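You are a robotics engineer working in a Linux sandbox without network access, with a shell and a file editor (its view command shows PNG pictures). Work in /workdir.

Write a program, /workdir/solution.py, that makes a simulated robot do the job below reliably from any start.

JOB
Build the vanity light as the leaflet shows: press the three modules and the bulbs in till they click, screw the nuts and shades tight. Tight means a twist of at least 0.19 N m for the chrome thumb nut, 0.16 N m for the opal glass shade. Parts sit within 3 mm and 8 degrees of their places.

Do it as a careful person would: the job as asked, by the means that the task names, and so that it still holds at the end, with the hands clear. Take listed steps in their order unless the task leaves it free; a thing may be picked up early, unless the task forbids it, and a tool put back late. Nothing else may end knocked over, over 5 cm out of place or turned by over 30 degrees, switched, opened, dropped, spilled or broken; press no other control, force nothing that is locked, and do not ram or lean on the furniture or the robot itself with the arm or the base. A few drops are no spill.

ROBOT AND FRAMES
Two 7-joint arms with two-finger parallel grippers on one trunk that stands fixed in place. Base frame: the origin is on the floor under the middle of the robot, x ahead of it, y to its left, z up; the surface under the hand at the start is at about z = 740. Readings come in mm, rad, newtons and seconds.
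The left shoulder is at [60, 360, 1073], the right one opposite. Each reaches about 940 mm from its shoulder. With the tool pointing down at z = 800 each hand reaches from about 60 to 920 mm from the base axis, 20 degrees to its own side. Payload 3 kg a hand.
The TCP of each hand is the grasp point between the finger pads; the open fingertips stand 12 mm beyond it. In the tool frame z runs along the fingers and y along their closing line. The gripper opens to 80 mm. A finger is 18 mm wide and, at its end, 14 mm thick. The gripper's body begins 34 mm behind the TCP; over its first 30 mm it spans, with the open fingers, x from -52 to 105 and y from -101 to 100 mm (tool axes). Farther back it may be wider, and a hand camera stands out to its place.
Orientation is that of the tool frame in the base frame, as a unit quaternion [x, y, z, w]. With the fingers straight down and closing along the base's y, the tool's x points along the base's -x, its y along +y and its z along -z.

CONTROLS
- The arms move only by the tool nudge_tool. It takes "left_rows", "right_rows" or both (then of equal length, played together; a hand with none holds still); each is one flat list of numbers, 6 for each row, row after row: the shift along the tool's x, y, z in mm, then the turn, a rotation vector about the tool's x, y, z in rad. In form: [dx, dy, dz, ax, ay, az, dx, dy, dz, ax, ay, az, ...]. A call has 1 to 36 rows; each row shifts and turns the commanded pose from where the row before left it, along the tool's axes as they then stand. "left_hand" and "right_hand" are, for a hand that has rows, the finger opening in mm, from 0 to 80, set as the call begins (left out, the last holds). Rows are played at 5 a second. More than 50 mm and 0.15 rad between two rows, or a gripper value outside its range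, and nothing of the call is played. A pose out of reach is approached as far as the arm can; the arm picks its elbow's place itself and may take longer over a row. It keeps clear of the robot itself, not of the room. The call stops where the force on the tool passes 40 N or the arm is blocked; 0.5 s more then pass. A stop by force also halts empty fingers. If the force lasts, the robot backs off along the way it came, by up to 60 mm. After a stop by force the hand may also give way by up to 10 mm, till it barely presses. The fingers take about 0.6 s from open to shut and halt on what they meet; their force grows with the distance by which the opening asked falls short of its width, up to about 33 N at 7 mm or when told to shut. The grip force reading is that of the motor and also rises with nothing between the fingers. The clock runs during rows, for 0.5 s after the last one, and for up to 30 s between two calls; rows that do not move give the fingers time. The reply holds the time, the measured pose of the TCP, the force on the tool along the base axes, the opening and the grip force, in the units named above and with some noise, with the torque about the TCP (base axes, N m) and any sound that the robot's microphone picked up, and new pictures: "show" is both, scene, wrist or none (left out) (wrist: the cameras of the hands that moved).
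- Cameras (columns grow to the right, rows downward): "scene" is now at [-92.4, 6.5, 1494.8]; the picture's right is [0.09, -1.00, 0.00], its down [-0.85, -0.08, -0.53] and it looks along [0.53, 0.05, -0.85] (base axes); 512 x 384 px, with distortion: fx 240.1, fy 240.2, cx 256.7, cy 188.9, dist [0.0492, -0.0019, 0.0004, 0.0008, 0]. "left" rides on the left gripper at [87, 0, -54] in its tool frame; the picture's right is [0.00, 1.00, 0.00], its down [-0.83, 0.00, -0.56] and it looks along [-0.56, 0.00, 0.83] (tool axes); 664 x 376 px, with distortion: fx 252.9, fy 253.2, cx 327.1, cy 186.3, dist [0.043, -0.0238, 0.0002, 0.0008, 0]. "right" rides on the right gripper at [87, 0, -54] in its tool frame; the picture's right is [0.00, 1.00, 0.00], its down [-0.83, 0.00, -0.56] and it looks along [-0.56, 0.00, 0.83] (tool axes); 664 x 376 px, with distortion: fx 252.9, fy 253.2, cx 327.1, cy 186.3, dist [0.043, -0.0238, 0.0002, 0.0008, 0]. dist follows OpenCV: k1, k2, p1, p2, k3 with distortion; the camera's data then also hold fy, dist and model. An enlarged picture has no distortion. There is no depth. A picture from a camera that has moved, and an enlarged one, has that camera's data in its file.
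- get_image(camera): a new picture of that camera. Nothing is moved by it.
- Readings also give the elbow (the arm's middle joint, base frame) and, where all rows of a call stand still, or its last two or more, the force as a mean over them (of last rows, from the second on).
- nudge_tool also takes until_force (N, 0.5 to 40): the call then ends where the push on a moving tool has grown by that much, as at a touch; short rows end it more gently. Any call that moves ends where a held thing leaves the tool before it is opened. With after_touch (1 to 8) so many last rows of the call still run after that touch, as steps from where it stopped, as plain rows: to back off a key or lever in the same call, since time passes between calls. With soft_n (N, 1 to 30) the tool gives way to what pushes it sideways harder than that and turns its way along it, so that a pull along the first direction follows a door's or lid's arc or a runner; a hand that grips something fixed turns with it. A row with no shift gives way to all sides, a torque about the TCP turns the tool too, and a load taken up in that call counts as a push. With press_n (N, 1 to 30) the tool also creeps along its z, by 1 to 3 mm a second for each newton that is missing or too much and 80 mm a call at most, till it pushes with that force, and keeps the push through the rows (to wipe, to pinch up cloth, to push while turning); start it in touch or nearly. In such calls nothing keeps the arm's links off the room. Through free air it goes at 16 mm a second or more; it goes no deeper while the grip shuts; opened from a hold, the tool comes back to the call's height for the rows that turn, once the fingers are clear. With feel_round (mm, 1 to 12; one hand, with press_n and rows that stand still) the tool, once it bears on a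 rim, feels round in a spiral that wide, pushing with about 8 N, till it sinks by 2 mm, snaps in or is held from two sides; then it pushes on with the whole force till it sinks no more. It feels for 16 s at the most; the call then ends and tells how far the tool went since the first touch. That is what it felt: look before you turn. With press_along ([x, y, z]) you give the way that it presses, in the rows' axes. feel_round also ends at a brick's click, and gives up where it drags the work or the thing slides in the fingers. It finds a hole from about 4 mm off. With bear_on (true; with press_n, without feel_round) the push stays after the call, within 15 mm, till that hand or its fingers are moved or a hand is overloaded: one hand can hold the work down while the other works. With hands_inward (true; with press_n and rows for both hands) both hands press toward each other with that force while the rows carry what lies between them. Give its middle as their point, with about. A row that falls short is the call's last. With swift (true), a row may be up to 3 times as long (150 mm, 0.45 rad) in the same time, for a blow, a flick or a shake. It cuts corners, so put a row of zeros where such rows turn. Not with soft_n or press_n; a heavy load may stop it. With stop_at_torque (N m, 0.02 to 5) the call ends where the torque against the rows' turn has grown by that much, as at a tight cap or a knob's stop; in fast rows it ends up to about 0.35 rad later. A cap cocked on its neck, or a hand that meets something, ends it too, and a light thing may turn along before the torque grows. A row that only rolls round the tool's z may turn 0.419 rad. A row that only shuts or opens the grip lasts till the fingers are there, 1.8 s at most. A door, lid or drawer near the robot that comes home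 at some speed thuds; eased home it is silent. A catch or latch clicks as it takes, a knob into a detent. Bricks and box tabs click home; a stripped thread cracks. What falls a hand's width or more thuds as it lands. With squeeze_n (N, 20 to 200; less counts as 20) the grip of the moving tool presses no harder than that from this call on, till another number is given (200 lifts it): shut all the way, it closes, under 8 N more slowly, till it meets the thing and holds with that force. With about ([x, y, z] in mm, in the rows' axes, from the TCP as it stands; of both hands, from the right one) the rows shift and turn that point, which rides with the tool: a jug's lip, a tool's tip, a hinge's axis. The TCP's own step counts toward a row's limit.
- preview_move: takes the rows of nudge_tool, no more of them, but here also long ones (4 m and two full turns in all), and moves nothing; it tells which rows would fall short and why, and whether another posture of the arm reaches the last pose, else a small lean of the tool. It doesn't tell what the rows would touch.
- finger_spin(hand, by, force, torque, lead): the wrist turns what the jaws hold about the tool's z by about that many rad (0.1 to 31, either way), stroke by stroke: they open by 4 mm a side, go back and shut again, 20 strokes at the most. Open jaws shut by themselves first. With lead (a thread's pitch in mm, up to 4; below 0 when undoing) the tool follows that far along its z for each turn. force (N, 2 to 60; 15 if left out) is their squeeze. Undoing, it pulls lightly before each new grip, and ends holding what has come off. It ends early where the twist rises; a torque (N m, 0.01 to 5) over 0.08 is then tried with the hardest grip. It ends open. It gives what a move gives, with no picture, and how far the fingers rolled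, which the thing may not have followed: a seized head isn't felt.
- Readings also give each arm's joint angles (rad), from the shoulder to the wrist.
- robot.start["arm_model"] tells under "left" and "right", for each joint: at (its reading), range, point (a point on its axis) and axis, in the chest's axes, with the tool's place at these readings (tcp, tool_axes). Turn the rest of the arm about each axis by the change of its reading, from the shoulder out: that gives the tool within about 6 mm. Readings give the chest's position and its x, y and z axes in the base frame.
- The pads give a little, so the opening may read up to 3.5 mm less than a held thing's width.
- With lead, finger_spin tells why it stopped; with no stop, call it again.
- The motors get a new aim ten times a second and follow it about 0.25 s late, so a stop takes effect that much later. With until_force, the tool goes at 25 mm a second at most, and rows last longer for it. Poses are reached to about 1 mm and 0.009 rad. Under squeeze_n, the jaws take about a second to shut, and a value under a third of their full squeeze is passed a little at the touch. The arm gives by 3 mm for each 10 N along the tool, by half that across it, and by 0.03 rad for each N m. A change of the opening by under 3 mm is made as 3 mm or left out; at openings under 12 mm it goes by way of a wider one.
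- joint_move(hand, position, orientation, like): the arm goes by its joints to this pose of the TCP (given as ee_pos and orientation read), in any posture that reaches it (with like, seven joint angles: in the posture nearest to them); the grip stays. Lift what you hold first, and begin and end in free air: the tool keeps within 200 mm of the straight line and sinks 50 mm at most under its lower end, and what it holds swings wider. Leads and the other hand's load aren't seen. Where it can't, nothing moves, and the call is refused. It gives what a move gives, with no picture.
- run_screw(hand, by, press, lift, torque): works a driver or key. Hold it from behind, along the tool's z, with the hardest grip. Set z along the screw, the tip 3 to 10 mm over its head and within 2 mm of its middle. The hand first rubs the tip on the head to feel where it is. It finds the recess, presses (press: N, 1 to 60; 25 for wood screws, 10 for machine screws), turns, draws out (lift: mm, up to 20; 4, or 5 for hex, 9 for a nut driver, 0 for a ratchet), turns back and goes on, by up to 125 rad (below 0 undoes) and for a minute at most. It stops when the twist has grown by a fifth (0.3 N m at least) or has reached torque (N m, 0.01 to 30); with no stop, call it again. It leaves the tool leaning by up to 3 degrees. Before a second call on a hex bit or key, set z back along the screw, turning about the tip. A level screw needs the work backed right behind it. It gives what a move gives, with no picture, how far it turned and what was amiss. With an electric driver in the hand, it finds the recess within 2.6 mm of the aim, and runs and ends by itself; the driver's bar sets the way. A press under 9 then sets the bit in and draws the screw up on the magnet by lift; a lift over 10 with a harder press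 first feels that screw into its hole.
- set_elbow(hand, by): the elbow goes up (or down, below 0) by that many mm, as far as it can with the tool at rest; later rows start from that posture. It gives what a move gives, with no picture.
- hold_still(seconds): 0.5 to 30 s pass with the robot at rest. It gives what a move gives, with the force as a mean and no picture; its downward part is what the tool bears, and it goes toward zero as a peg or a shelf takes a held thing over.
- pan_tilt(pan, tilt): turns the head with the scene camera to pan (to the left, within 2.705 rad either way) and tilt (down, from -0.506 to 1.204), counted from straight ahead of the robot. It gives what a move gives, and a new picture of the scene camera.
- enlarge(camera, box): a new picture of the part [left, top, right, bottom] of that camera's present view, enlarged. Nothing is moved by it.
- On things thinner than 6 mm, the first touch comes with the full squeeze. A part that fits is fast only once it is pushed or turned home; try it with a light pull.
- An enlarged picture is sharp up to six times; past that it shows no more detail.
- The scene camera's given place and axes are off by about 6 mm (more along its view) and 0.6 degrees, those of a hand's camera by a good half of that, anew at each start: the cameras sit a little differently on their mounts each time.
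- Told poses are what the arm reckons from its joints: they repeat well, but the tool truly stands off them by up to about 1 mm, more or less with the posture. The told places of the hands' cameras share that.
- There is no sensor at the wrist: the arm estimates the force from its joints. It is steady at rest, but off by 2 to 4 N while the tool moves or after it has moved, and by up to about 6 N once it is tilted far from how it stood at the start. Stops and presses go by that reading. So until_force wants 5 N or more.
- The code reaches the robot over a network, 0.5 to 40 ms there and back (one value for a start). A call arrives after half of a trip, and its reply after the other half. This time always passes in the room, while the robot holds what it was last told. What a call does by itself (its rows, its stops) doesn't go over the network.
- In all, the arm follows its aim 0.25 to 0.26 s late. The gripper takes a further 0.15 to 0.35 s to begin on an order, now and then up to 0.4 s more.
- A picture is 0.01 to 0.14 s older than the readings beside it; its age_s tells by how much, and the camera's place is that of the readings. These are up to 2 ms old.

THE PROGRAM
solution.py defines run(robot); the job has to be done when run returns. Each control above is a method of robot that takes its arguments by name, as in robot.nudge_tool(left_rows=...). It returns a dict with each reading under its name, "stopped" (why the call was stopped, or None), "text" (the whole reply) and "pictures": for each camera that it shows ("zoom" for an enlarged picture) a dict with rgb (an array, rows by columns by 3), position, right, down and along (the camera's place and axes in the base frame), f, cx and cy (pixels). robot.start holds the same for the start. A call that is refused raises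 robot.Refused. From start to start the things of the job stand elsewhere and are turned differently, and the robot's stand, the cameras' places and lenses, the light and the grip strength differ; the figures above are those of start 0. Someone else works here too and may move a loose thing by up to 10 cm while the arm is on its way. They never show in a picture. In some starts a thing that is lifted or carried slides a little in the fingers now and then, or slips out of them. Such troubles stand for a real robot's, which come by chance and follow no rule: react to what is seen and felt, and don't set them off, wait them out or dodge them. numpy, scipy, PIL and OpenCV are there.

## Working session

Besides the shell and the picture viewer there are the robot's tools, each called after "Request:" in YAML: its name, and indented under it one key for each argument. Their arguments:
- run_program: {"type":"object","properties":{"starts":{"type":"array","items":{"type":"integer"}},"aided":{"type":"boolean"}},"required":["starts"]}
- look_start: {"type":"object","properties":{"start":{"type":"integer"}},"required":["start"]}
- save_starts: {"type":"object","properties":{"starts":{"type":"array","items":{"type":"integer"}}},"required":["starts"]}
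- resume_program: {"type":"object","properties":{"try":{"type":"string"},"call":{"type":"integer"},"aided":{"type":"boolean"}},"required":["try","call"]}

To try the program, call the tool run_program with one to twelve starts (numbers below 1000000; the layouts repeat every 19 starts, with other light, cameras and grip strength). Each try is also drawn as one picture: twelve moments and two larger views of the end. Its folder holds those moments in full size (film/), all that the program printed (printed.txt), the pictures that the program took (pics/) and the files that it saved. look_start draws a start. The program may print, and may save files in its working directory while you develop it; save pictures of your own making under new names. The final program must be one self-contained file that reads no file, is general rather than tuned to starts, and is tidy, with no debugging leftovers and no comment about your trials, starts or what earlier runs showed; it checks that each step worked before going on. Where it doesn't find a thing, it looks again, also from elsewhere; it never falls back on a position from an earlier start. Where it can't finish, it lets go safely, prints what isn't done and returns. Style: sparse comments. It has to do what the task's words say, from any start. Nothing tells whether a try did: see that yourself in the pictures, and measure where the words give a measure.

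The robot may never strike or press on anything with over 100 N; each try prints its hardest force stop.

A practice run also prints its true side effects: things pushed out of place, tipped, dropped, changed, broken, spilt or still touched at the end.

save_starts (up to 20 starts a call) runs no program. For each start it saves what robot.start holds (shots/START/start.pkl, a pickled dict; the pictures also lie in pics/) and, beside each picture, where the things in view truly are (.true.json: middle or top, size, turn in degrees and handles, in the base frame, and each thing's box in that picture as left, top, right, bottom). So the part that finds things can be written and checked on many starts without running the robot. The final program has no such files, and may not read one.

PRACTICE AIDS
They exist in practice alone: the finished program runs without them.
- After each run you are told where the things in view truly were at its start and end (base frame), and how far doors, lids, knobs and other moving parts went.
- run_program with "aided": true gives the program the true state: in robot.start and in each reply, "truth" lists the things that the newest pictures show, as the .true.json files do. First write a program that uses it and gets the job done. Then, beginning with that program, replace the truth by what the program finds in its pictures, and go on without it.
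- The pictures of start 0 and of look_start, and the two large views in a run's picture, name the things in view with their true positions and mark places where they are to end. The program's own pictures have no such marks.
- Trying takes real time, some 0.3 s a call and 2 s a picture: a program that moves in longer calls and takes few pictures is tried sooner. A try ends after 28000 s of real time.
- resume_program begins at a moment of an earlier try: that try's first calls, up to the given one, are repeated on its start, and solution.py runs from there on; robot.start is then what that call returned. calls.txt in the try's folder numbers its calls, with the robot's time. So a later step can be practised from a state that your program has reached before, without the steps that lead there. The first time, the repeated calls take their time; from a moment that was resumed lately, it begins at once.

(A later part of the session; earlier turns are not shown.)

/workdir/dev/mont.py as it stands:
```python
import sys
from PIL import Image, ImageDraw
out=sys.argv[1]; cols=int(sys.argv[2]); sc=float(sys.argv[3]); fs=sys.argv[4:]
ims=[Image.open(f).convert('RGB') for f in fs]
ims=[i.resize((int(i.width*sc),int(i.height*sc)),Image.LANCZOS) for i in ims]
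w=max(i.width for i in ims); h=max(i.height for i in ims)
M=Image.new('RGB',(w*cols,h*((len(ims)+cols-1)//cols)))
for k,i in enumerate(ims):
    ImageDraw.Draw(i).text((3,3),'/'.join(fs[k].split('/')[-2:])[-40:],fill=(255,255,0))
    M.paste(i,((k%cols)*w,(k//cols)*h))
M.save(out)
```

```bash
cd /workdir; ls; ls dev runs shots | head -100; cat dev/lib1.py; cat dev/m1.py
```

```text
dev
pics
runs
shots
solution.py
start0
dev:
e1.py
e2.py
e3.py
e4.py
e5.py
e6.py
e7.py
e8.py
e9.py
left_cal0.npy
lib0.py
lib1.py
m1.py
m2.py
mont.py
right_cal0.npy

runs:
002_start1
003_start0
004_start0
005_start0
006_start0
007_start0
008_start0
009_start0
010_start0
011_start0
012_start0

shots:
0
1
10
11
12
13
14
15
16
17
18
2
3
4
5
6
7
8
9
import numpy as np, cv2, math, pickle
from scipy.spatial.transform import Rotation as Rot
from PIL import Image
np.set_printoptions(precision=2,suppress=True,linewidth=150)
rad=math.radians
def rz(a): return Rot.from_rotvec([0,0,a]).as_matrix()
def rv(v): return Rot.from_rotvec(v).as_matrix()
def logr(R): return Rot.from_matrix(R).as_rotvec()
DOWN = np.diag([-1.,1,-1])
def down(yaw=0., tilt=0.):
    return rz(rad(yaw)) @ DOWN @ rv([0,-rad(tilt),0])
class Arm:
    def __init__(s,robot,h):
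        s.r=robot; s.h=h; s.last=dict(robot.start); s.sync()
    def pose(s):
        return np.array(s.last[s.h+"_ee_pos"],float), Rot.from_quat(s.last[s.h+"_orientation"]).as_matrix()
    def sync(s): s.p,s.R=s.pose()
    def rep(s,tag,r):
        s.last.update(r); p,R=s.pose()
        extra={k:v for k,v in r.items() if not k.startswith(("left_","right_","chest","head","left joints","right joints")) and k not in("t","text","pictures","stopped","truth")}
        print(s.h[0],tag,"t",r["t"],p,"e",p-s.p,np.round(logr(s.R.T@R)*1000),"F",r[s.h+"_force"],"T",r[s.h+"_ft_torque"],"gap",r[s.h+"_finger_gap"],r[s.h+"_grip_force"],(r["stopped"] or "")[:70],{k:v for k,v in extra.items() if not k.startswith("stop")} or "")
    def go(s,p,R=None,step=40.,turn=0.14,grip=None,rest=0,tag="go",**kw):
        if R is None: R=s.R
        p=np.array(p,float); w=logr(s.R.T@R)
        n=max(1,math.ceil(np.linalg.norm(p-s.p)/step),math.ceil(np.linalg.norm(w)/turn))
        rows=[]; Q=s.R
        for i in range(n):
            rows.append(np.r_[Q.T@(p-s.p)/n,w/n]); Q=Q@rv(w/n)
        rows+=[np.zeros(6)]*rest
        while rows:
            a={s.h+"_rows":[float(x) for r in rows[:36] for x in r]}
            if grip is not None: a[s.h+"_hand"]=grip
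            r=s.r.nudge_tool(**a,**kw); rows=rows[36:]
            if r["stopped"]: break
        s.p,s.R=p,R
        s.rep(tag,r)
        if r["stopped"] or "press_n" in kw or "soft_n" in kw:
            m,_=s.pose(); s.p=s.p.copy(); s.p[2]=m[2]-0.35*max(0,r[s.h+"_force"][2]-1)
            if "feel_round" in kw or "soft_n" in kw: s.p[:2]=m[:2]
        elif rest>=2 and step>=20 and tag=="go" and np.linalg.norm(r[s.h+"_force"])<4: s.sync()
        return r
    def by(s,d,**kw): return s.go(s.p+np.array(d,float),**kw)
    def spin(s,**kw):
        r=s.r.finger_spin(hand=s.h,**kw); s.rep("spin",r); print("    ",[l for l in r["text"].split("\n") if not l.startswith(("left_","right_","chest","head","t:"))]); s.sync(); return r
    def grip(s,g,**kw): return s.go(s.p,grip=g,tag="grip",**kw)
    def zoom(s,P,half,name):
        p,R=s.pose(); C=p+R@[87,0,-54.]; d=R.T@(np.array(P)-C)
        z=d@[-.563,0,.8266]; u=327+253*d[1]/z; v=186+253*(d@[-.8266,0,-.563])/z
        w=min(330,max(56,half*253/z)); hh=w*376/664
        u=np.clip(u,w,664-w); v=np.clip(v,hh,376-hh)
        r=s.r.enlarge(camera=s.h,box=[float(x) for x in (u-w,v-hh,u+w,v+hh)]); q=r["pictures"]["zoom"]
        q["pose"]=(p,R); Image.fromarray(q["rgb"]).save(name+".png"); pickle.dump(q,open(name+".pkl","wb"))
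        if "truth" in r: print("  truth",[(t["name"],t["centre"],t["yaw"],t["tilt"]) for t in (r["truth"]["things"] if isinstance(r["truth"],dict) else r["truth"]) if np.linalg.norm(np.array(t["centre"])-P)<45])
        return q
B0=np.array([559.83,25.64,0]); E=np.array([2.07,149.98,0]); E/=np.linalg.norm(E); BY=math.degrees(math.atan2(E[1],E[0]))
def at(u,z): return B0+E*u+[0,0,z]
import pickle, numpy as np, cv2, glob
from scipy.optimize import least_squares
from scipy.spatial.transform import Rotation as Rot
from lib0 import proj
np.set_printoptions(precision=3,suppress=True,linewidth=150)
def cam(p,c):
    A=np.c_[p['right'],p['down'],p['along']]
    U,_,V=np.linalg.svd(A); A=U@V
    B=A@Rot.from_rotvec(c[3:6]).as_matrix()
    return dict(position=p['position']+A@c[:3],right=B[:,0],down=B[:,1],along=B[:,2],f=p['f'],cx=p['cx'],cy=p['cy'])
def back(c,uv,z):
    d=np.outer((uv[:,0]-c['cx'])/c['f'],c['right'])+np.outer((uv[:,1]-c['cy'])/c['f'],c['down'])+c['along']
    return c['position']+d*((z-c['position'][2])/d[:,2])[:,None]
def edges(img,uv,n,r,sign=-1):
    s=np.arange(-r-1,r+1.01,0.5)
    X=(uv[:,:1]+n[:,:1]*s).astype(np.float32); Y=(uv[:,1:]+n[:,1:]*s).astype(np.float32)
    v=cv2.remap(img,X,Y,cv2.INTER_CUBIC,borderMode=cv2.BORDER_REPLICATE)
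    g=sign*(v[:,2:]-v[:,:-2]); k=np.argmax(g[:,1:-1],1)+1; i=np.arange(len(k))
    a,b,c=g[i,k-1],g[i,k],g[i,k+1]
    off=s[1:-1][k]+0.25*(a-c)/np.minimum(a-2*b+c,-1e-6)
    ok=(X.min(1)>1)&(X.max(1)<img.shape[1]-2)&(Y.min(1)>1)&(Y.max(1)<img.shape[0]-2)
    return off,b*ok
if __name__=="__main__":
  for h in ('right','left'):
    ps=[pickle.load(open(f,'rb')) for f in sorted(glob.glob(f'../runs/006_start0/{h}_[01]*.pkl'))]
    obs=[]
    for k,p in enumerate(ps):
        c=cam(p,np.zeros(6)); w=cv2.GaussianBlur(p['rgb'].min(2).astype(np.float32),(0,0),0.7)
        for j in (-1,0,1):
            C=np.array([560+j*2.2,26+j*140,797.]); 
            u=proj(c,C)[0]
            if not(-10<u[0]<674 and 30<u[1]<330): continue
            th=np.linspace(0,2*np.pi,60,endpoint=False); ring=np.c_[np.cos(th),np.sin(th),0*th]
            # coarse search
            best=None
            for dx in np.arange(-8,8.1,1):
              for dy in np.arange(-8,8.1,1):
                a=proj(c,C+[dx,dy,0]+ring*9.5).astype(np.float32); b=proj(c,C+[dx,dy,0]+ring*13).astype(np.float32)
                s=np.mean(cv2.remap(w,a[None,:,0],a[None,:,1],1)-cv2.remap(w,b[None,:,0],b[None,:,1],1))
                if best is None or s>best[0]: best=(s,dx,dy)
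            C=C+[best[1],best[2],0]
            uv=proj(c,C+ring*11.5); n=proj(c,C+ring*11.6)-uv; n/=np.linalg.norm(n,axis=1)[:,None]
            off,g=edges(w,uv,n,4); ok=g>8
            obs.append((k,j,(uv+n*off[:,None])[ok]))
    def res(x):
        out=[]
        for k,j,uv in obs:
            c=cam(ps[k],np.r_[x[:3],x[3:6]/100]); P=back(c,uv,797)
            out.append(np.hypot(P[:,0]-x[6]-j*x[8],P[:,1]-x[7]-j*x[9])-x[10])
        return np.concatenate(out)
    s=least_squares(res,np.r_[np.zeros(6),560,26,2,140,11],loss='cauchy',f_scale=0.15)
    print(h,s.x,np.median(abs(s.fun)))
    np.save(h+'_cal0.npy',s.x)
    for k,j,uv in obs:
        c=cam(ps[k],np.r_[s.x[:3],s.x[3:6]/100]); P=back(c,uv,797)
        t=least_squares(lambda y:np.hypot(P[:,0]-y[0],P[:,1]-y[1])-y[2],[s.x[6]+j*s.x[8],s.x[7]+j*s.x[9],11],loss='cauchy',f_scale=0.1)
        print(k,j,len(uv),t.x-[s.x[6]+j*s.x[8],s.x[7]+j*s.x[9],0],np.median(abs(t.fun)).round(3))
```

View /workdir/start0/pics/000_scene.png

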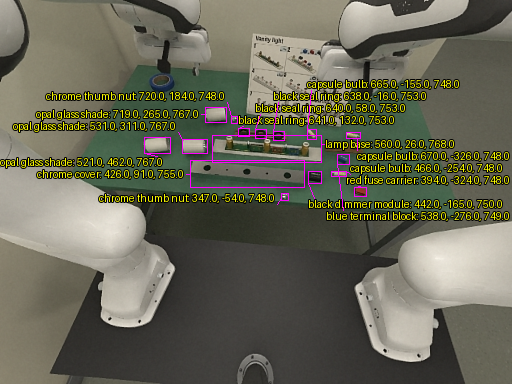

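```bash
cd /workdir; cat dev/lib0.py; for i in 5 6 7 8 9; do echo "--- e$i"; cat dev/e$i.py; done; ls runs/002_start1 runs/003_start0 runs/004_start0 runs/006_start0 runs/008_start0
```

```text
import numpy as np, cv2, math, pickle
from scipy.spatial.transform import Rotation as Rot
from PIL import Image

def rz(a): return Rot.from_rotvec([0,0,a]).as_matrix()
def rv(v): return Rot.from_rotvec(v).as_matrix()
DOWN = np.diag([-1.,1,-1])
def down(yaw=0., tilt=0.):
    # yaw about base z; tilt>0 lifts the camera side (tool x up)
    return rz(yaw) @ DOWN @ rv([0,-tilt,0])

class Bot:
    def __init__(s, robot):
        s.r = robot; s.last = dict(robot.start); s.n=0
    def upd(s, r):
        s.last.update(r); return r
    def pose(s, h):
        return np.array(s.last[h+"_ee_pos"],float), Rot.from_quat(s.last[h+"_orientation"]).as_matrix()
    def rows(s, p0, R0, p1, R1, step=40., turn=0.13):
        w = Rot.from_matrix(R0.T@R1).as_rotvec()
        n = max(1, math.ceil(np.linalg.norm(p1-p0)/step), math.ceil(np.linalg.norm(w)/turn))
        out=[]; R=R0
        for i in range(n):
            out.append(np.r_[R.T@(p1-p0)/n, w/n]); R=R@rv(w/n)
        return out
    def go(s, h, p, R=None, step=40., turn=0.13, grip=None, **kw):
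        p0,R0 = s.pose(h)
        if R is None: R=R0
        rows = s.rows(p0,R0,np.array(p,float),R,step,turn)
        while rows:
            a={h+"_rows":[float(x) for r in rows[:36] for x in r]}
            if grip is not None: a[h+"_hand"]=grip
            r=s.upd(s.r.nudge_tool(**a,**kw)); rows=rows[36:]
            if r["stopped"]: break
        p1,R1=s.pose(h)
        print("go",h,np.round(p,1),"err",np.round(p1-p,1),np.round(Rot.from_matrix(R.T@R1).as_rotvec(),4),"F",r[h+"_force"],"gap",r[h+"_finger_gap"],r["stopped"],"t",r["t"])
        return r
    def pic(s, cam, name):
        r=s.r.get_image(camera=cam); p=r["pictures"][cam]
        Image.fromarray(p["rgb"]).save(name+".png"); s.cams=getattr(s,'cams',{}); s.cams[cam]=p
        return p
    def zoom(s, cam, box, name):
        r=s.r.enlarge(camera=cam, box=[float(b) for b in box]); p=r["pictures"]["zoom"]
        Image.fromarray(p["rgb"]).save(name+".png")
        pickle.dump(p,open(name+".pkl","wb"))
        return p
def proj(c, P):
    d=np.atleast_2d(P)-c["position"]
    z=d@c["along"]; x=d@c["right"]/z; y=d@c["down"]/z
    if "dist" in c:
        k1,k2,p1,p2,k3=c["dist"]; r2=x*x+y*y; g=1+k1*r2+k2*r2*r2
        x,y=x*g+2*p1*x*y+p2*(r2+2*x*x), y*g+p1*(r2+2*y*y)+2*p2*x*y
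    return np.c_[c["f"]*x+c["cx"], c.get("fy",c["f"])*y+c["cy"]]
--- e5
def run(robot):
    L=Arm(robot,"left"); A=Arm(robot,"right")
    L.go([450,400,1000],down())
    def tx(r): print("    ",[l for l in r["text"].split("\n") if not l.startswith(("left","right","chest","head","t:"))])
    A.go([450,-400,800],down(),grip=0,rest=2)
    A.go([450,-400,760],step=10,rest=2)
    tx(A.go([450,-400,740],step=2,until_force=6,tag="touch"))
    A.go(A.p,rest=2,tag="still")
    A.by([0,0,20],step=20,rest=2,tag="up20")
    A.go([450,-400,760],step=10,rest=2); A.sync()
    tx(A.go([450,-400,740],step=2,until_force=6,tag="touch"))
    tx(A.go(A.p,press_n=20,rest=8,tag="press20"))
    A.go(A.p,rest=2,tag="still")
    for i in range(5): A.by([0,0,2],tag="up2")
    A.by([0,0,20],step=20,rest=2,tag="up20")
    A.sync()
    A.go([450,-400,760],step=10,rest=2); A.sync()
    tx(A.go([450,-400,740],step=2,until_force=6,tag="touch"))
    tx(A.by([0,0,-6],step=1,rest=2,tag="plain6"))
    A.go(A.p,rest=2,tag="still")
    A.by([0,0,30],step=20,rest=2,tag="up30")
    A.sync()
    # bulb hand-over: tab points to +y
    A.go([466,-254,860],down(-89),grip=34,rest=2)
    A.go([466,-248,754.5],step=20,rest=2)
    A.grip(0,rest=4)
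    A.by([0,0,120],step=20,rest=2)
    A.zoom(A.p+[0,10,-6],30,"bulb_held")
    A.go([450,-100,950],down(0))
    H=np.array([450,0,960.]); R1=down(90,45); R2=down(-90,45)
    A.go(H,R1,rest=2)
    G=H+R1@[-24,0,6]
    L.go(G-R2[:,2]*100,R2,grip=34)
    L.go(G-R2[:,2]*40,R2,step=20,rest=2)
    L.zoom(H,50,"ho_L0")
    print(robot.preview_move(left_rows=[0,0,40,0,0,0])["text"])
    L.go(G,R2,step=8,rest=2)
    L.zoom(H,50,"ho_L1")
    r=robot.enlarge(camera="scene",box=[210,70,350,175]); Image.fromarray(r["pictures"]["zoom"]["rgb"]).save("ho_scene.png")
    L.grip(0,rest=5)
    A.grip(34,rest=4)
    A.by(-R1[:,2]*60,step=15)
    L.zoom(H,35,"ho_L2")
    A.go([450,-300,1000],down(0))
    L.go([500,100,900],down(0),rest=2)
    L.zoom(L.p+[0,0,-20],25,"ho_L3")
--- e6
def run(robot):
    L=Arm(robot,"left"); A=Arm(robot,"right")
    L.go([450,400,1000],down())
    def module(P,yaw,u,byaw,w,name):
        A.go([P[0],P[1],860],down(yaw),grip=w+16,rest=1)
        A.go([P[0],P[1],764],down(yaw),step=20,rest=2)
        A.grip(0,rest=4)
        A.by([0,0,80],step=20)
        A.go(at(u,845),down(byaw),rest=1)
        A.go(at(u,782),step=10,rest=2)
        A.go(at(u,760),step=2,until_force=6,tag="touch")
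        for i in range(3): A.by([0,0,-3.5],step=1.2,tag="press")
        A.by([0,0,9],step=3)
        A.grip(w+12,rest=3)
        A.go(at(u,860),step=20)
        A.zoom(at(u,760),45,name+"_after")
    module([442,-165],85,42,BY-180,30,"dim")
    module([538,-276],62,-108,BY,24,"term")
    # fuse: label faces -x (yaw -14 deg)
    d=np.array([math.cos(rad(-14)),math.sin(rad(-14)),0])
    P=np.array([394,-324,748.])
    R=down(-14,28)
    A.go(P+[0,0,100],R,grip=50)
    A.go(P+[0,0,7]-d*3,R,step=20,rest=2); A.zoom(P,40,"fuse_pre")
    A.grip(0,rest=4)
    A.by([0,0,60],step=20)
    A.go([400,-324,800],down(0,-45),rest=1); A.zoom(A.p,40,"fuse_rot")
    A.go([400,-324,765],step=10,rest=1)
    A.go([400,-324,745],step=2,until_force=6,tag="touch")
    A.grip(50,rest=3); A.zoom(A.p,40,"fuse_down")
    A.by([0,0,80],step=20)
    r=robot.get_image(camera="right"); t=[t for t in r["truth"] if "fuse" in t["name"]][0] if isinstance(r["truth"],list) else [t for t in r["truth"]["things"] if "fuse" in t["name"]][0]
    print(t)
    module(t["centre"],(t["yaw"]+90)%180-90 if 0 else t["yaw"]%180,-42,BY,16,"fuse")
    # cover
    A.go([426,91,880],down(89),grip=80,rest=1)
    A.go([426,91,770],step=20,rest=2)
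    A.grip(0,rest=4)
    A.by([0,0,80],step=15,rest=3); A.zoom(A.p,80,"cover_held")
    A.go(at(0,850),down(BY),step=20,rest=2)
    A.go(at(0,830),step=5,rest=2); A.zoom(A.p,80,"cover_over")
    A.go(at(0,765),step=4,until_force=6,tag="touch"); A.zoom(A.p,80,"cover_touch")
    A.by([0,0,-3.5],step=1.2,tag="press"); A.by([0,0,3.5])
    A.grip(80,rest=3); A.go(at(0,900),step=20); A.zoom(at(0,774),100,"cover_after")
    A.go(at(-70,860),down(0,20)); A.zoom(at(-70,780),30,"stud")
    # nut
    A.go([347,-54,860],down(0),grip=42,rest=1)
    A.go([347,-54,754],step=20,rest=2); A.grip(0,rest=4)
    A.by([0,0,70],step=20,rest=1); A.zoom(A.p,30,"nut_held")
    A.go(at(-70,825),down(0),rest=1)
    A.go(at(-70,805),step=5,rest=2); A.zoom(A.p,30,"nut_over")
    A.go(at(-70,780),step=2,until_force=6,tag="touch"); A.zoom(A.p,30,"nut_touch")
    for i in range(4):
        A.spin(by=6.28,force=15,torque=0.25,lead=1.5); A.zoom(A.p,30,"nut_spin%d"%i)
    A.by([0,0,80],step=20)
--- e7
def run(robot):
    L=Arm(robot,"left"); A=Arm(robot,"right")
    def truth(name,P):
        r=robot.get_image(camera="right"); T=r["truth"] if isinstance(r["truth"],list) else r["truth"]["things"]
        print([(t["name"],t["centre"],t["yaw"],t["tilt"]) for t in T if name in t["name"]])
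    A.go([347,-54,880],down(0),grip=42,rest=1)
    A.go([347,-54,800],down(90),rest=1)
    A.go([347,-54,754],down(90),step=20,rest=2); A.grip(0,rest=4); A.grip(40,rest=3)
    p=A.pose()[0]
    A.go(p+[0,0,3],down(0),rest=2); A.go(p,down(0),rest=2); A.grip(0,rest=4); print("offset x",A.pose()[0]-p)
    A.by([0,0,70],step=20,rest=1); A.zoom(A.p,30,"nut_held")
    S=at(-70,0)+[-0.3,0,0]
    A.go(S+[0,0,825],down(0),rest=1)
    A.go(S+[0,0,812],down(0),step=5,rest=2);A.go(S+[0,0,807],down(0),step=5,rest=2)
    A.go(S+[0,0,780],down(0),step=2,until_force=6,tag="touch"); A.zoom(A.p,30,"nut_touch")
    A.go(A.p,press_n=10,feel_round=3,rest=4,tag="feel"); A.zoom(A.p,30,"nut_feel")
    for i in range(3):
        A.go(A.p,A.R@rz(1.0),turn=0.2,press_n=5,stop_at_torque=0.25,tag="turn")
    A.zoom(A.p,30,"nut_turn")
    A.sync()
    for i in range(5):
        r=A.spin(by=9,force=15,torque=0.25,lead=1.5); A.zoom(A.p,30,"nut_spin%d"%i)
        if r["stopped"]: break
    A.by([0,0,80],step=20)
    A.zoom(at(-70,780),40,"nut_end")
--- e8
def run(robot):
    L=Arm(robot,"left"); A=Arm(robot,"right")
    def servo(a,P,R,z0,n,dz=2.5):
        a.go([P[0],P[1],z0],R,step=10,tag="sv")
        for i in range(n):
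            m,Q=a.pose(); e=np.array([P[0],P[1],0])-m; e[2]=0
            a.go(a.p+e*0.8+[0,0,-dz],a.R@rv(0.6*logr(Q.T@R)),step=dz/2+.3,tag="sv"); print("      err",(a.pose()[0]-[P[0],P[1],0])[:2],np.round(1000*logr(R.T@a.pose()[1])))
    A.go([600,-16,880],down(0),grip=60,rest=2)
    A.go([638.4,-16,860],down(0),rest=2)
    servo(A,[638.4,-16],down(0),778,8)
    A.go([A.p[0],A.p[1],759.5],step=5,rest=1,tag="dn")
    A.grip(46,rest=3); A.grip(42,rest=3); A.zoom(A.p,40,"ring_42"); A.grip(39,rest=3); A.zoom(A.p,40,"ring_39")
    A.by([0,0,70],step=20); A.zoom(A.p,40,"ring_held")
    A.go(at(0,830),down(0),rest=2)
    servo(A,at(0,0),down(0),820,3)
    A.go([A.p[0],A.p[1],780],step=3,until_force=6,tag="touch"); A.zoom(A.p,40,"ring_on")
    A.grip(56,rest=3); A.by([0,0,80],step=20); A.zoom(at(0,780),40,"ring_after")
    # bulb
    A.go([466,-254,880],down(-89),grip=34,rest=2)
    A.go([466,-246,754.5],down(-89),step=20,rest=2)
    A.grip(0,rest=4)
    A.by([0,0,120],step=30)
    A.go([450,-100,950],down(0))
    H=np.array([450,0,960.]); R1=down(90,45); R2=down(-90,45)
    A.go(H,R1,rest=2); A.go(H,R1,rest=2,step=5)
    G=H+R1@[-27,0,6]
    L.go(G-R2[:,2]*60,R2,grip=34,rest=2)
    L.go(G,R2,step=12,rest=2)
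    L.grip(0,rest=4)
    A.grip(34,rest=3)
    A.by(-R1[:,2]*60,step=20)
    A.go([450,-300,1000],down(0))
    S=np.array([561.1,25.44,0])
    L.go(S+[0,0,900],down(BY-180),rest=2)
    L.zoom(L.p+[0,0,-15],45,"b_held")
    servo(L,S,down(BY-180),860,3)
    L.zoom(L.p+[0,0,-35],45,"b_over")
    L.go([L.p[0],L.p[1],810],step=2,until_force=6,tag="touch"); L.zoom(L.p+[0,0,-30],40,"b_touch")
    L.go(L.p,press_n=8,feel_round=3,rest=4,tag="feel"); L.zoom(L.p+[0,0,-30],40,"b_feel")
    for i in range(3): L.by([0,0,-3],step=1.2,tag="press")
    L.zoom(L.p+[0,0,-30],40,"b_press")
    L.by([0,0,9],step=3); L.grip(36,rest=3); L.by([0,0,70],step=20); L.zoom(at(0,810),50,"b_after")
    # shade at 531,311, collar toward -y
    P=np.array([531,311,767.]); a=np.array([math.cos(rad(-83)),math.sin(rad(-83)),0])
    R=down(-83,20); G=P-a*22+[0,0,3]
    L.go(G+[0,0,120],R,grip=80,rest=2)
    L.go(G,R,step=20,rest=2); L.zoom(P,60,"s_pre")
    L.grip(0,rest=4)
    L.by([0,0,130],step=20,rest=1); L.zoom(L.p,60,"s_held")
    L.go([420,200,900],down(-120,-70),rest=2); L.zoom(L.p,60,"s_rot")
    L.go([420,200,815],down(-120,-70),step=20,rest=2)
    L.go([420,200,790],step=2,until_force=6,tag="touch"); L.zoom(L.p,60,"s_touch")
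    L.grip(80,rest=3); L.by(-L.R[:,2]*50+[0,0,30],step=15); L.zoom([420,200,780],60,"s_stand")
    L.go([420,200,900],down(0),rest=2); L.zoom([420,200,790],60,"s_top")
--- e9
def run(robot):
    L=Arm(robot,"left"); A=Arm(robot,"right")
    P=np.array([423,205,0.])
    L.go(P+[0,0,860],down(90),grip=80,rest=2)
    L.go(P+[0,0,815],down(90),step=20,rest=2); L.grip(0,rest=4); L.grip(70,rest=3)
    p=L.pose()[0]
    L.go(p,down(0),rest=2); L.grip(0,rest=4)
    L.by([0,0,125],step=20,rest=2); L.zoom(L.p,50,"s_held")
    S=np.array([561.1,25.44,0])
    L.go(S+[0,0,940],down(0),rest=2)
    L.go(S+[0,0,885],down(0),step=20,rest=2); L.zoom(L.p,50,"s_over")
    L.go(S+[0,0,845],down(0),step=2,until_force=6,tag="touch"); L.zoom(L.p,50,"s_touch")
    L.go(L.p,press_n=8,feel_round=3,rest=4,tag="feel"); L.zoom(L.p,50,"s_feel")
    L.sync()
    for i in range(5):
        r=L.spin(by=6.28,force=15,torque=0.2,lead=2); L.zoom(L.p,50,"s_spin%d"%i)
        if r["stopped"]: break
    for tq in (0.2,0.3,0.4,0.55,0.8):
        print("torque",tq); r=L.spin(by=1.5,force=15,torque=tq,lead=2); L.zoom(at(0,826),50,"s_t")
        if "heard" in r: break
    L.by([0,0,100],step=20); L.go([450,300,1000],down(0))
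    A.go(at(-75,880),down(0),grip=40,rest=2); A.go(at(-75,790),down(0),step=20,rest=2);A.zoom(at(-75,784),50,"n_t")
runs/002_start1:
pics

runs/003_start0:
base.png
base2.png
calls.txt
film
film.png
leaf.png
leaf2.png
pics
printed.txt
rack.png
small.png
solution.py

runs/004_start0:
calls.txt
film
film.png
fingers.pkl
fingers.png
grip_back.pkl
grip_back.png
grip_side.pkl
grip_side.png
grip_side2.pkl
grip_side2.png
leaf.pkl
leaf.png
leaf0.pkl
leaf0.png
leaf1.pkl
leaf1.png
leaf2.pkl
leaf2.png
leaf3.pkl
leaf3.png
pics
printed.txt
r0.png
s1.png
s2.png
solution.py

runs/006_start0:
calls.txt
film
film.png
left_00.pkl
left_00.png
left_01.pkl
left_01.png
left_02.pkl
left_02.png
left_03.pkl
left_03.png
left_04.pkl
left_04.png
left_05.pkl
left_05.png
left_06.pkl
left_06.png
left_07.pkl
left_07.png
left_08.pkl
left_08.png
left_09.pkl
left_09.png
left_10.pkl
left_10.png
left_f00.pkl
left_f00.png
left_f20.pkl
left_f20.png
left_f40.pkl
left_f40.png
left_f60.pkl
left_f60.png
left_f80.pkl
left_f80.png
left_fz20.pkl
left_fz20.png
pics
printed.txt
right_00.pkl
right_00.png
right_01.pkl
right_01.png
right_02.pkl
right_02.png
right_03.pkl
right_03.png
right_04.pkl
right_04.png
right_05.pkl
right_05.png
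right_06.pkl
right_06.png
right_07.pkl
right_07.png
right_08.pkl
right_08.png
right_09.pkl
right_09.png
right_10.pkl
right_10.png
right_f00.pkl
right_f00.png
right_f20.pkl
right_f20.png
right_f40.pkl
right_f40.png
right_f60.pkl
right_f60.png
right_f80.pkl
right_f80.png
right_fz20.pkl
right_fz20.png
solution.py

runs/008_start0:
bulb_held.pkl
bulb_held.png
calls.txt
film
film.png
ho_L0.pkl
ho_L0.png
ho_L1.pkl
ho_L1.png
ho_L2.pkl
ho_L2.png
ho_L3.pkl
ho_L3.png
ho_scene.png
pics
printed.txt
solution.py
```

```bash
cd /workdir; python3 - <<'E'
import json,glob
for s in range(19):
    t=json.load(open(glob.glob(f'shots/{s}/pics/*scene.true.json')[0]))
    th=t['things'] if isinstance(t,dict) else t
    out=[]
    for x in th:
        n=x['name'].split()
        out.append(f"{n[-1][:5] if n[-1] not in('module','carrier','block') else n[1][:4]}({x['centre'][0]:.0f},{x['centre'][1]:.0f},{x['yaw']:.0f})")
    print(s,' '.join(out))
print(th[0])
E
```

```text
0 base(560,26,-91) cover(426,91,-91) ring(641,132,-91) ring(640,58,-91) ring(638,-16,-91) dimm(442,-165,-95) fuse(394,-324,-104) term(538,-276,62) nut(347,-54,173) nut(720,184,110) bulb(466,-254,-89) bulb(670,-326,73) bulb(665,-155,-144) shade(719,265,107) shade(521,462,107) shade(531,311,-83)
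1 base(508,-33,-91) cover(371,-100,-86) ring(632,48,-88) ring(634,-26,-88) ring(637,-100,-88) dimm(712,-383,-91) fuse(622,-403,118) term(470,-288,-52) nut(349,-529,56) nut(447,246,70) bulb(600,-305,-34) bulb(513,-521,-114) bulb(440,-134,-41) shade(404,345,53) shade(616,163,-64) shade(612,293,163)
2 base(656,48,-95) cover(534,77,-95) ring(760,122,-86) ring(765,48,-86) ring(770,-26,-86) dimm(523,-197,-179) fuse(496,-361,-51) term(817,-277,-111) nut(793,-168,68) nut(590,355,157) bulb(439,-125,-107) bulb(588,-251,-96) bulb(444,-180,54) shade(688,354,-12) shade(507,380,153) shade(845,381,-19)
3 base(543,9,-95) cover(402,-12,-89) ring(667,99,-99) ring(656,26,-99) ring(644,-47,-99) dimm(673,-440,110) fuse(394,-425,124) term(517,-409,-91) nut(672,-311,158) nut(685,335,-175) bulb(664,-223,14) bulb(629,-149,-70) bulb(515,-264,-164) shade(619,433,-169) shade(567,318,0) shade(772,274,78)
4 base(551,-102,-92) cover(411,-63,77) ring(682,-24,-103) ring(666,-97,-103) ring(650,-169,-103) dimm(676,-398,-119) fuse(463,-543,64) term(394,-515,66) nut(410,-326,-61) nut(669,86,121) bulb(607,-582,-106) bulb(648,-308,-122) bulb(416,-398,89) shade(811,143,-50) shade(726,294,134) shade(495,262,106)
5 base(528,10,-92) cover(440,0,-90) ring(702,87,-92) ring(699,13,-92) ring(697,-61,-92) dimm(447,-349,-111) fuse(383,-132,95) term(641,-144,83) nut(513,-363,-149) nut(383,-5,-179) bulb(532,-414,0) bulb(673,-377,122) bulb(667,-227,26) shade(401,328,-84) shade(652,206,-164) shade(580,422,36)
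6 base(525,-45,-90) cover(374,-81,-88) ring(609,-11,-91) ring(607,-85,-91) ring(605,-159,-91) dimm(429,-398,-16) fuse(632,-406,55) term(439,-326,37) nut(559,-524,-62) nut(309,42,-100) bulb(492,-352,-85) bulb(458,-163,-92) bulb(347,-452,66) shade(686,211,-46) shade(713,311,178) shade(533,369,38)
7 base(455,50,-90) cover(314,33,74) ring(549,101,-89) ring(550,27,-89) ring(552,-47,-89) dimm(400,-373,-166) fuse(404,-213,-28) term(300,-355,-50) nut(446,-449,-155) nut(745,304,159) bulb(463,-275,-151) bulb(242,-298,-64) bulb(365,-270,-136) shade(489,361,91) shade(280,300,178) shade(388,442,141)
8 base(616,66,-91) cover(511,88,-91) ring(702,124,-90) ring(702,50,-90) ring(702,-24,-90) dimm(453,-203,78) fuse(483,-279,168) term(440,-131,179) nut(508,-229,-120) nut(547,502,105) bulb(743,-128,-6) bulb(571,-206,19) bulb(618,-400,156) shade(745,214,61) shade(670,381,138) shade(493,404,109)
9 base(603,117,-91) cover(513,59,-89) ring(709,51,-81) ring(720,-22,-81) ring(732,-95,-81) dimm(770,-249,59) fuse(423,-150,158) term(582,-374,105) nut(414,-22,156) nut(443,184,-16) bulb(420,-301,-79) bulb(517,-274,-51) bulb(473,-213,-153) shade(742,250,-32) shade(722,417,43) shade(619,438,-86)
10 base(670,-51,-92) cover(547,-83,98) ring(776,42,-96) ring(767,-32,-96) ring(759,-105,-96) dimm(522,-370,-178) fuse(760,-215,-62) term(460,-290,-88) nut(456,-169,-58) nut(774,259,24) bulb(624,-368,-127) bulb(845,-368,165) bulb(494,-430,17) shade(660,382,-15) shade(527,221,-126) shade(579,420,177)
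11 base(647,-58,-89) cover(558,-71,-91) ring(795,-8,-94) ring(790,-82,-94) ring(785,-155,-94) dimm(478,-292,34) fuse(638,-405,-142) term(816,-472,118) nut(601,-541,143) nut(805,80,-11) bulb(740,-249,130) bulb(575,-457,-121) bulb(489,-459,162) shade(711,289,-98) shade(529,366,-84) shade(604,224,163)
12 base(546,86,-89) cover(430,116,91) ring(656,118,-76) ring(675,47,-76) ring(693,-25,-76) dimm(370,-385,179) fuse(368,-191,53) term(707,-421,-99) nut(672,-105,-167) nut(501,340,146) bulb(459,-391,84) bulb(698,-275,38) bulb(612,-111,-87) shade(675,447,-126) shade(526,478,118) shade(661,242,-45)
13 base(516,72,-92) cover(392,73,87) ring(645,62,-95) ring(638,-12,-95) ring(632,-85,-95) dimm(346,-409,34) fuse(622,-308,42) term(330,-271,36) nut(619,-170,50) nut(318,191,116) bulb(641,-410,81) bulb(437,-402,48) bulb(368,-185,-118) shade(334,354,-79) shade(633,362,37) shade(532,499,34)
14 base(534,33,-89) cover(380,199,-94) ring(638,21,-80) ring(651,-52,-80) ring(664,-125,-80) dimm(404,-141,-55) fuse(655,-363,57) term(376,-350,-135) nut(391,-58,-55) nut(626,300,-49) bulb(461,-419,-46) bulb(595,-230,18) bulb(659,-417,-177) shade(687,206,-91) shade(647,388,22) shade(509,377,50)
15 base(548,23,-91) cover(450,-2,-89) ring(651,86,-95) ring(645,13,-95) ring(638,-61,-95) dimm(370,-62,46) fuse(675,-307,-41) term(715,-214,104) nut(386,-315,37) nut(436,273,-177) bulb(531,-424,-39) bulb(498,-263,-149) bulb(640,-354,52) shade(816,284,68) shade(532,357,3) shade(685,217,128)
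16 base(532,-7,-86) cover(400,66,-93) ring(678,42,-89) ring(679,-32,-89) ring(681,-106,-89) dimm(644,-198,-38) fuse(446,-384,50) term(662,-449,-146) nut(748,-299,118) nut(601,433,-15) bulb(734,-239,173) bulb(408,-284,-63) bulb(498,-281,-29) shade(669,244,-151) shade(428,392,53) shade(550,283,-77)
17 base(551,49,-94) cover(457,56,-89) ring(640,104,-90) ring(640,30,-90) ring(640,-44,-90) dimm(370,-91,168) fuse(398,-289,-52) term(432,-423,-113) nut(591,-444,144) nut(544,368,89) bulb(703,29,-43) bulb(452,-221,-148) bulb(683,-263,-14) shade(470,430,67) shade(701,247,91) shade(583,473,28)
18 base(589,112,-88) cover(504,84,-90) ring(699,108,-96) ring(691,35,-96) ring(684,-39,-96) dimm(566,-299,-138) fuse(487,-288,-126) term(543,-216,118) nut(490,-162,-178) nut(693,241,158) bulb(687,-86,11) bulb(432,-3,-76) bulb(761,-104,-112) shade(687,360,-102) shade(495,422,-106) shade(631,483,-162)
{'name': 'lamp base', 'centre': [589.0, 112.0, 768.0], 'size': [440.0, 70.0, 57.0], 'yaw': -88.0, 'tilt': 0, 'foot_top_z': [740.0, 797.0], 'box': [197, 176, 286, 193]}
```

```bash
cd /workdir/dev; ls ../runs/009_start0/*.png ../runs/010_start0/*.png ../runs/011_start0/*.png ../runs/012_start0/*.png | xargs -n1 basename | tr '\n' ' '; python3 mont.py /tmp/a.png 2 1 ../runs/003_start0/base.png ../runs/003_start0/small.png ../runs/003_start0/rack.png ../runs/003_start0/base2.png; python3 mont.py /tmp/b.png 2 1 ../runs/006_start0/right_0[0-5].png
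```

```text
cover_after.png cover_held.png cover_over.png cover_touch.png dim_after.png film.png fuse_after.png fuse_down.png fuse_pre.png fuse_rot.png nut_held.png nut_over.png nut_spin0.png nut_spin1.png nut_spin2.png nut_spin3.png nut_touch.png stud.png term_after.png film.png nut_end.png nut_feel.png nut_held.png nut_spin0.png nut_spin1.png nut_spin2.png nut_spin3.png nut_touch.png nut_turn.png b_after.png b_feel.png b_held.png b_over.png b_press.png b_touch.png film.png ring_39.png ring_42.png ring_after.png ring_held.png ring_on.png s_held.png s_pre.png s_rot.png s_stand.png s_top.png s_touch.png film.png n_t.png s_feel.png s_held.png s_over.png s_spin0.png s_spin1.png s_spin2.png s_spin3.png s_t.png s_touch.png 
```

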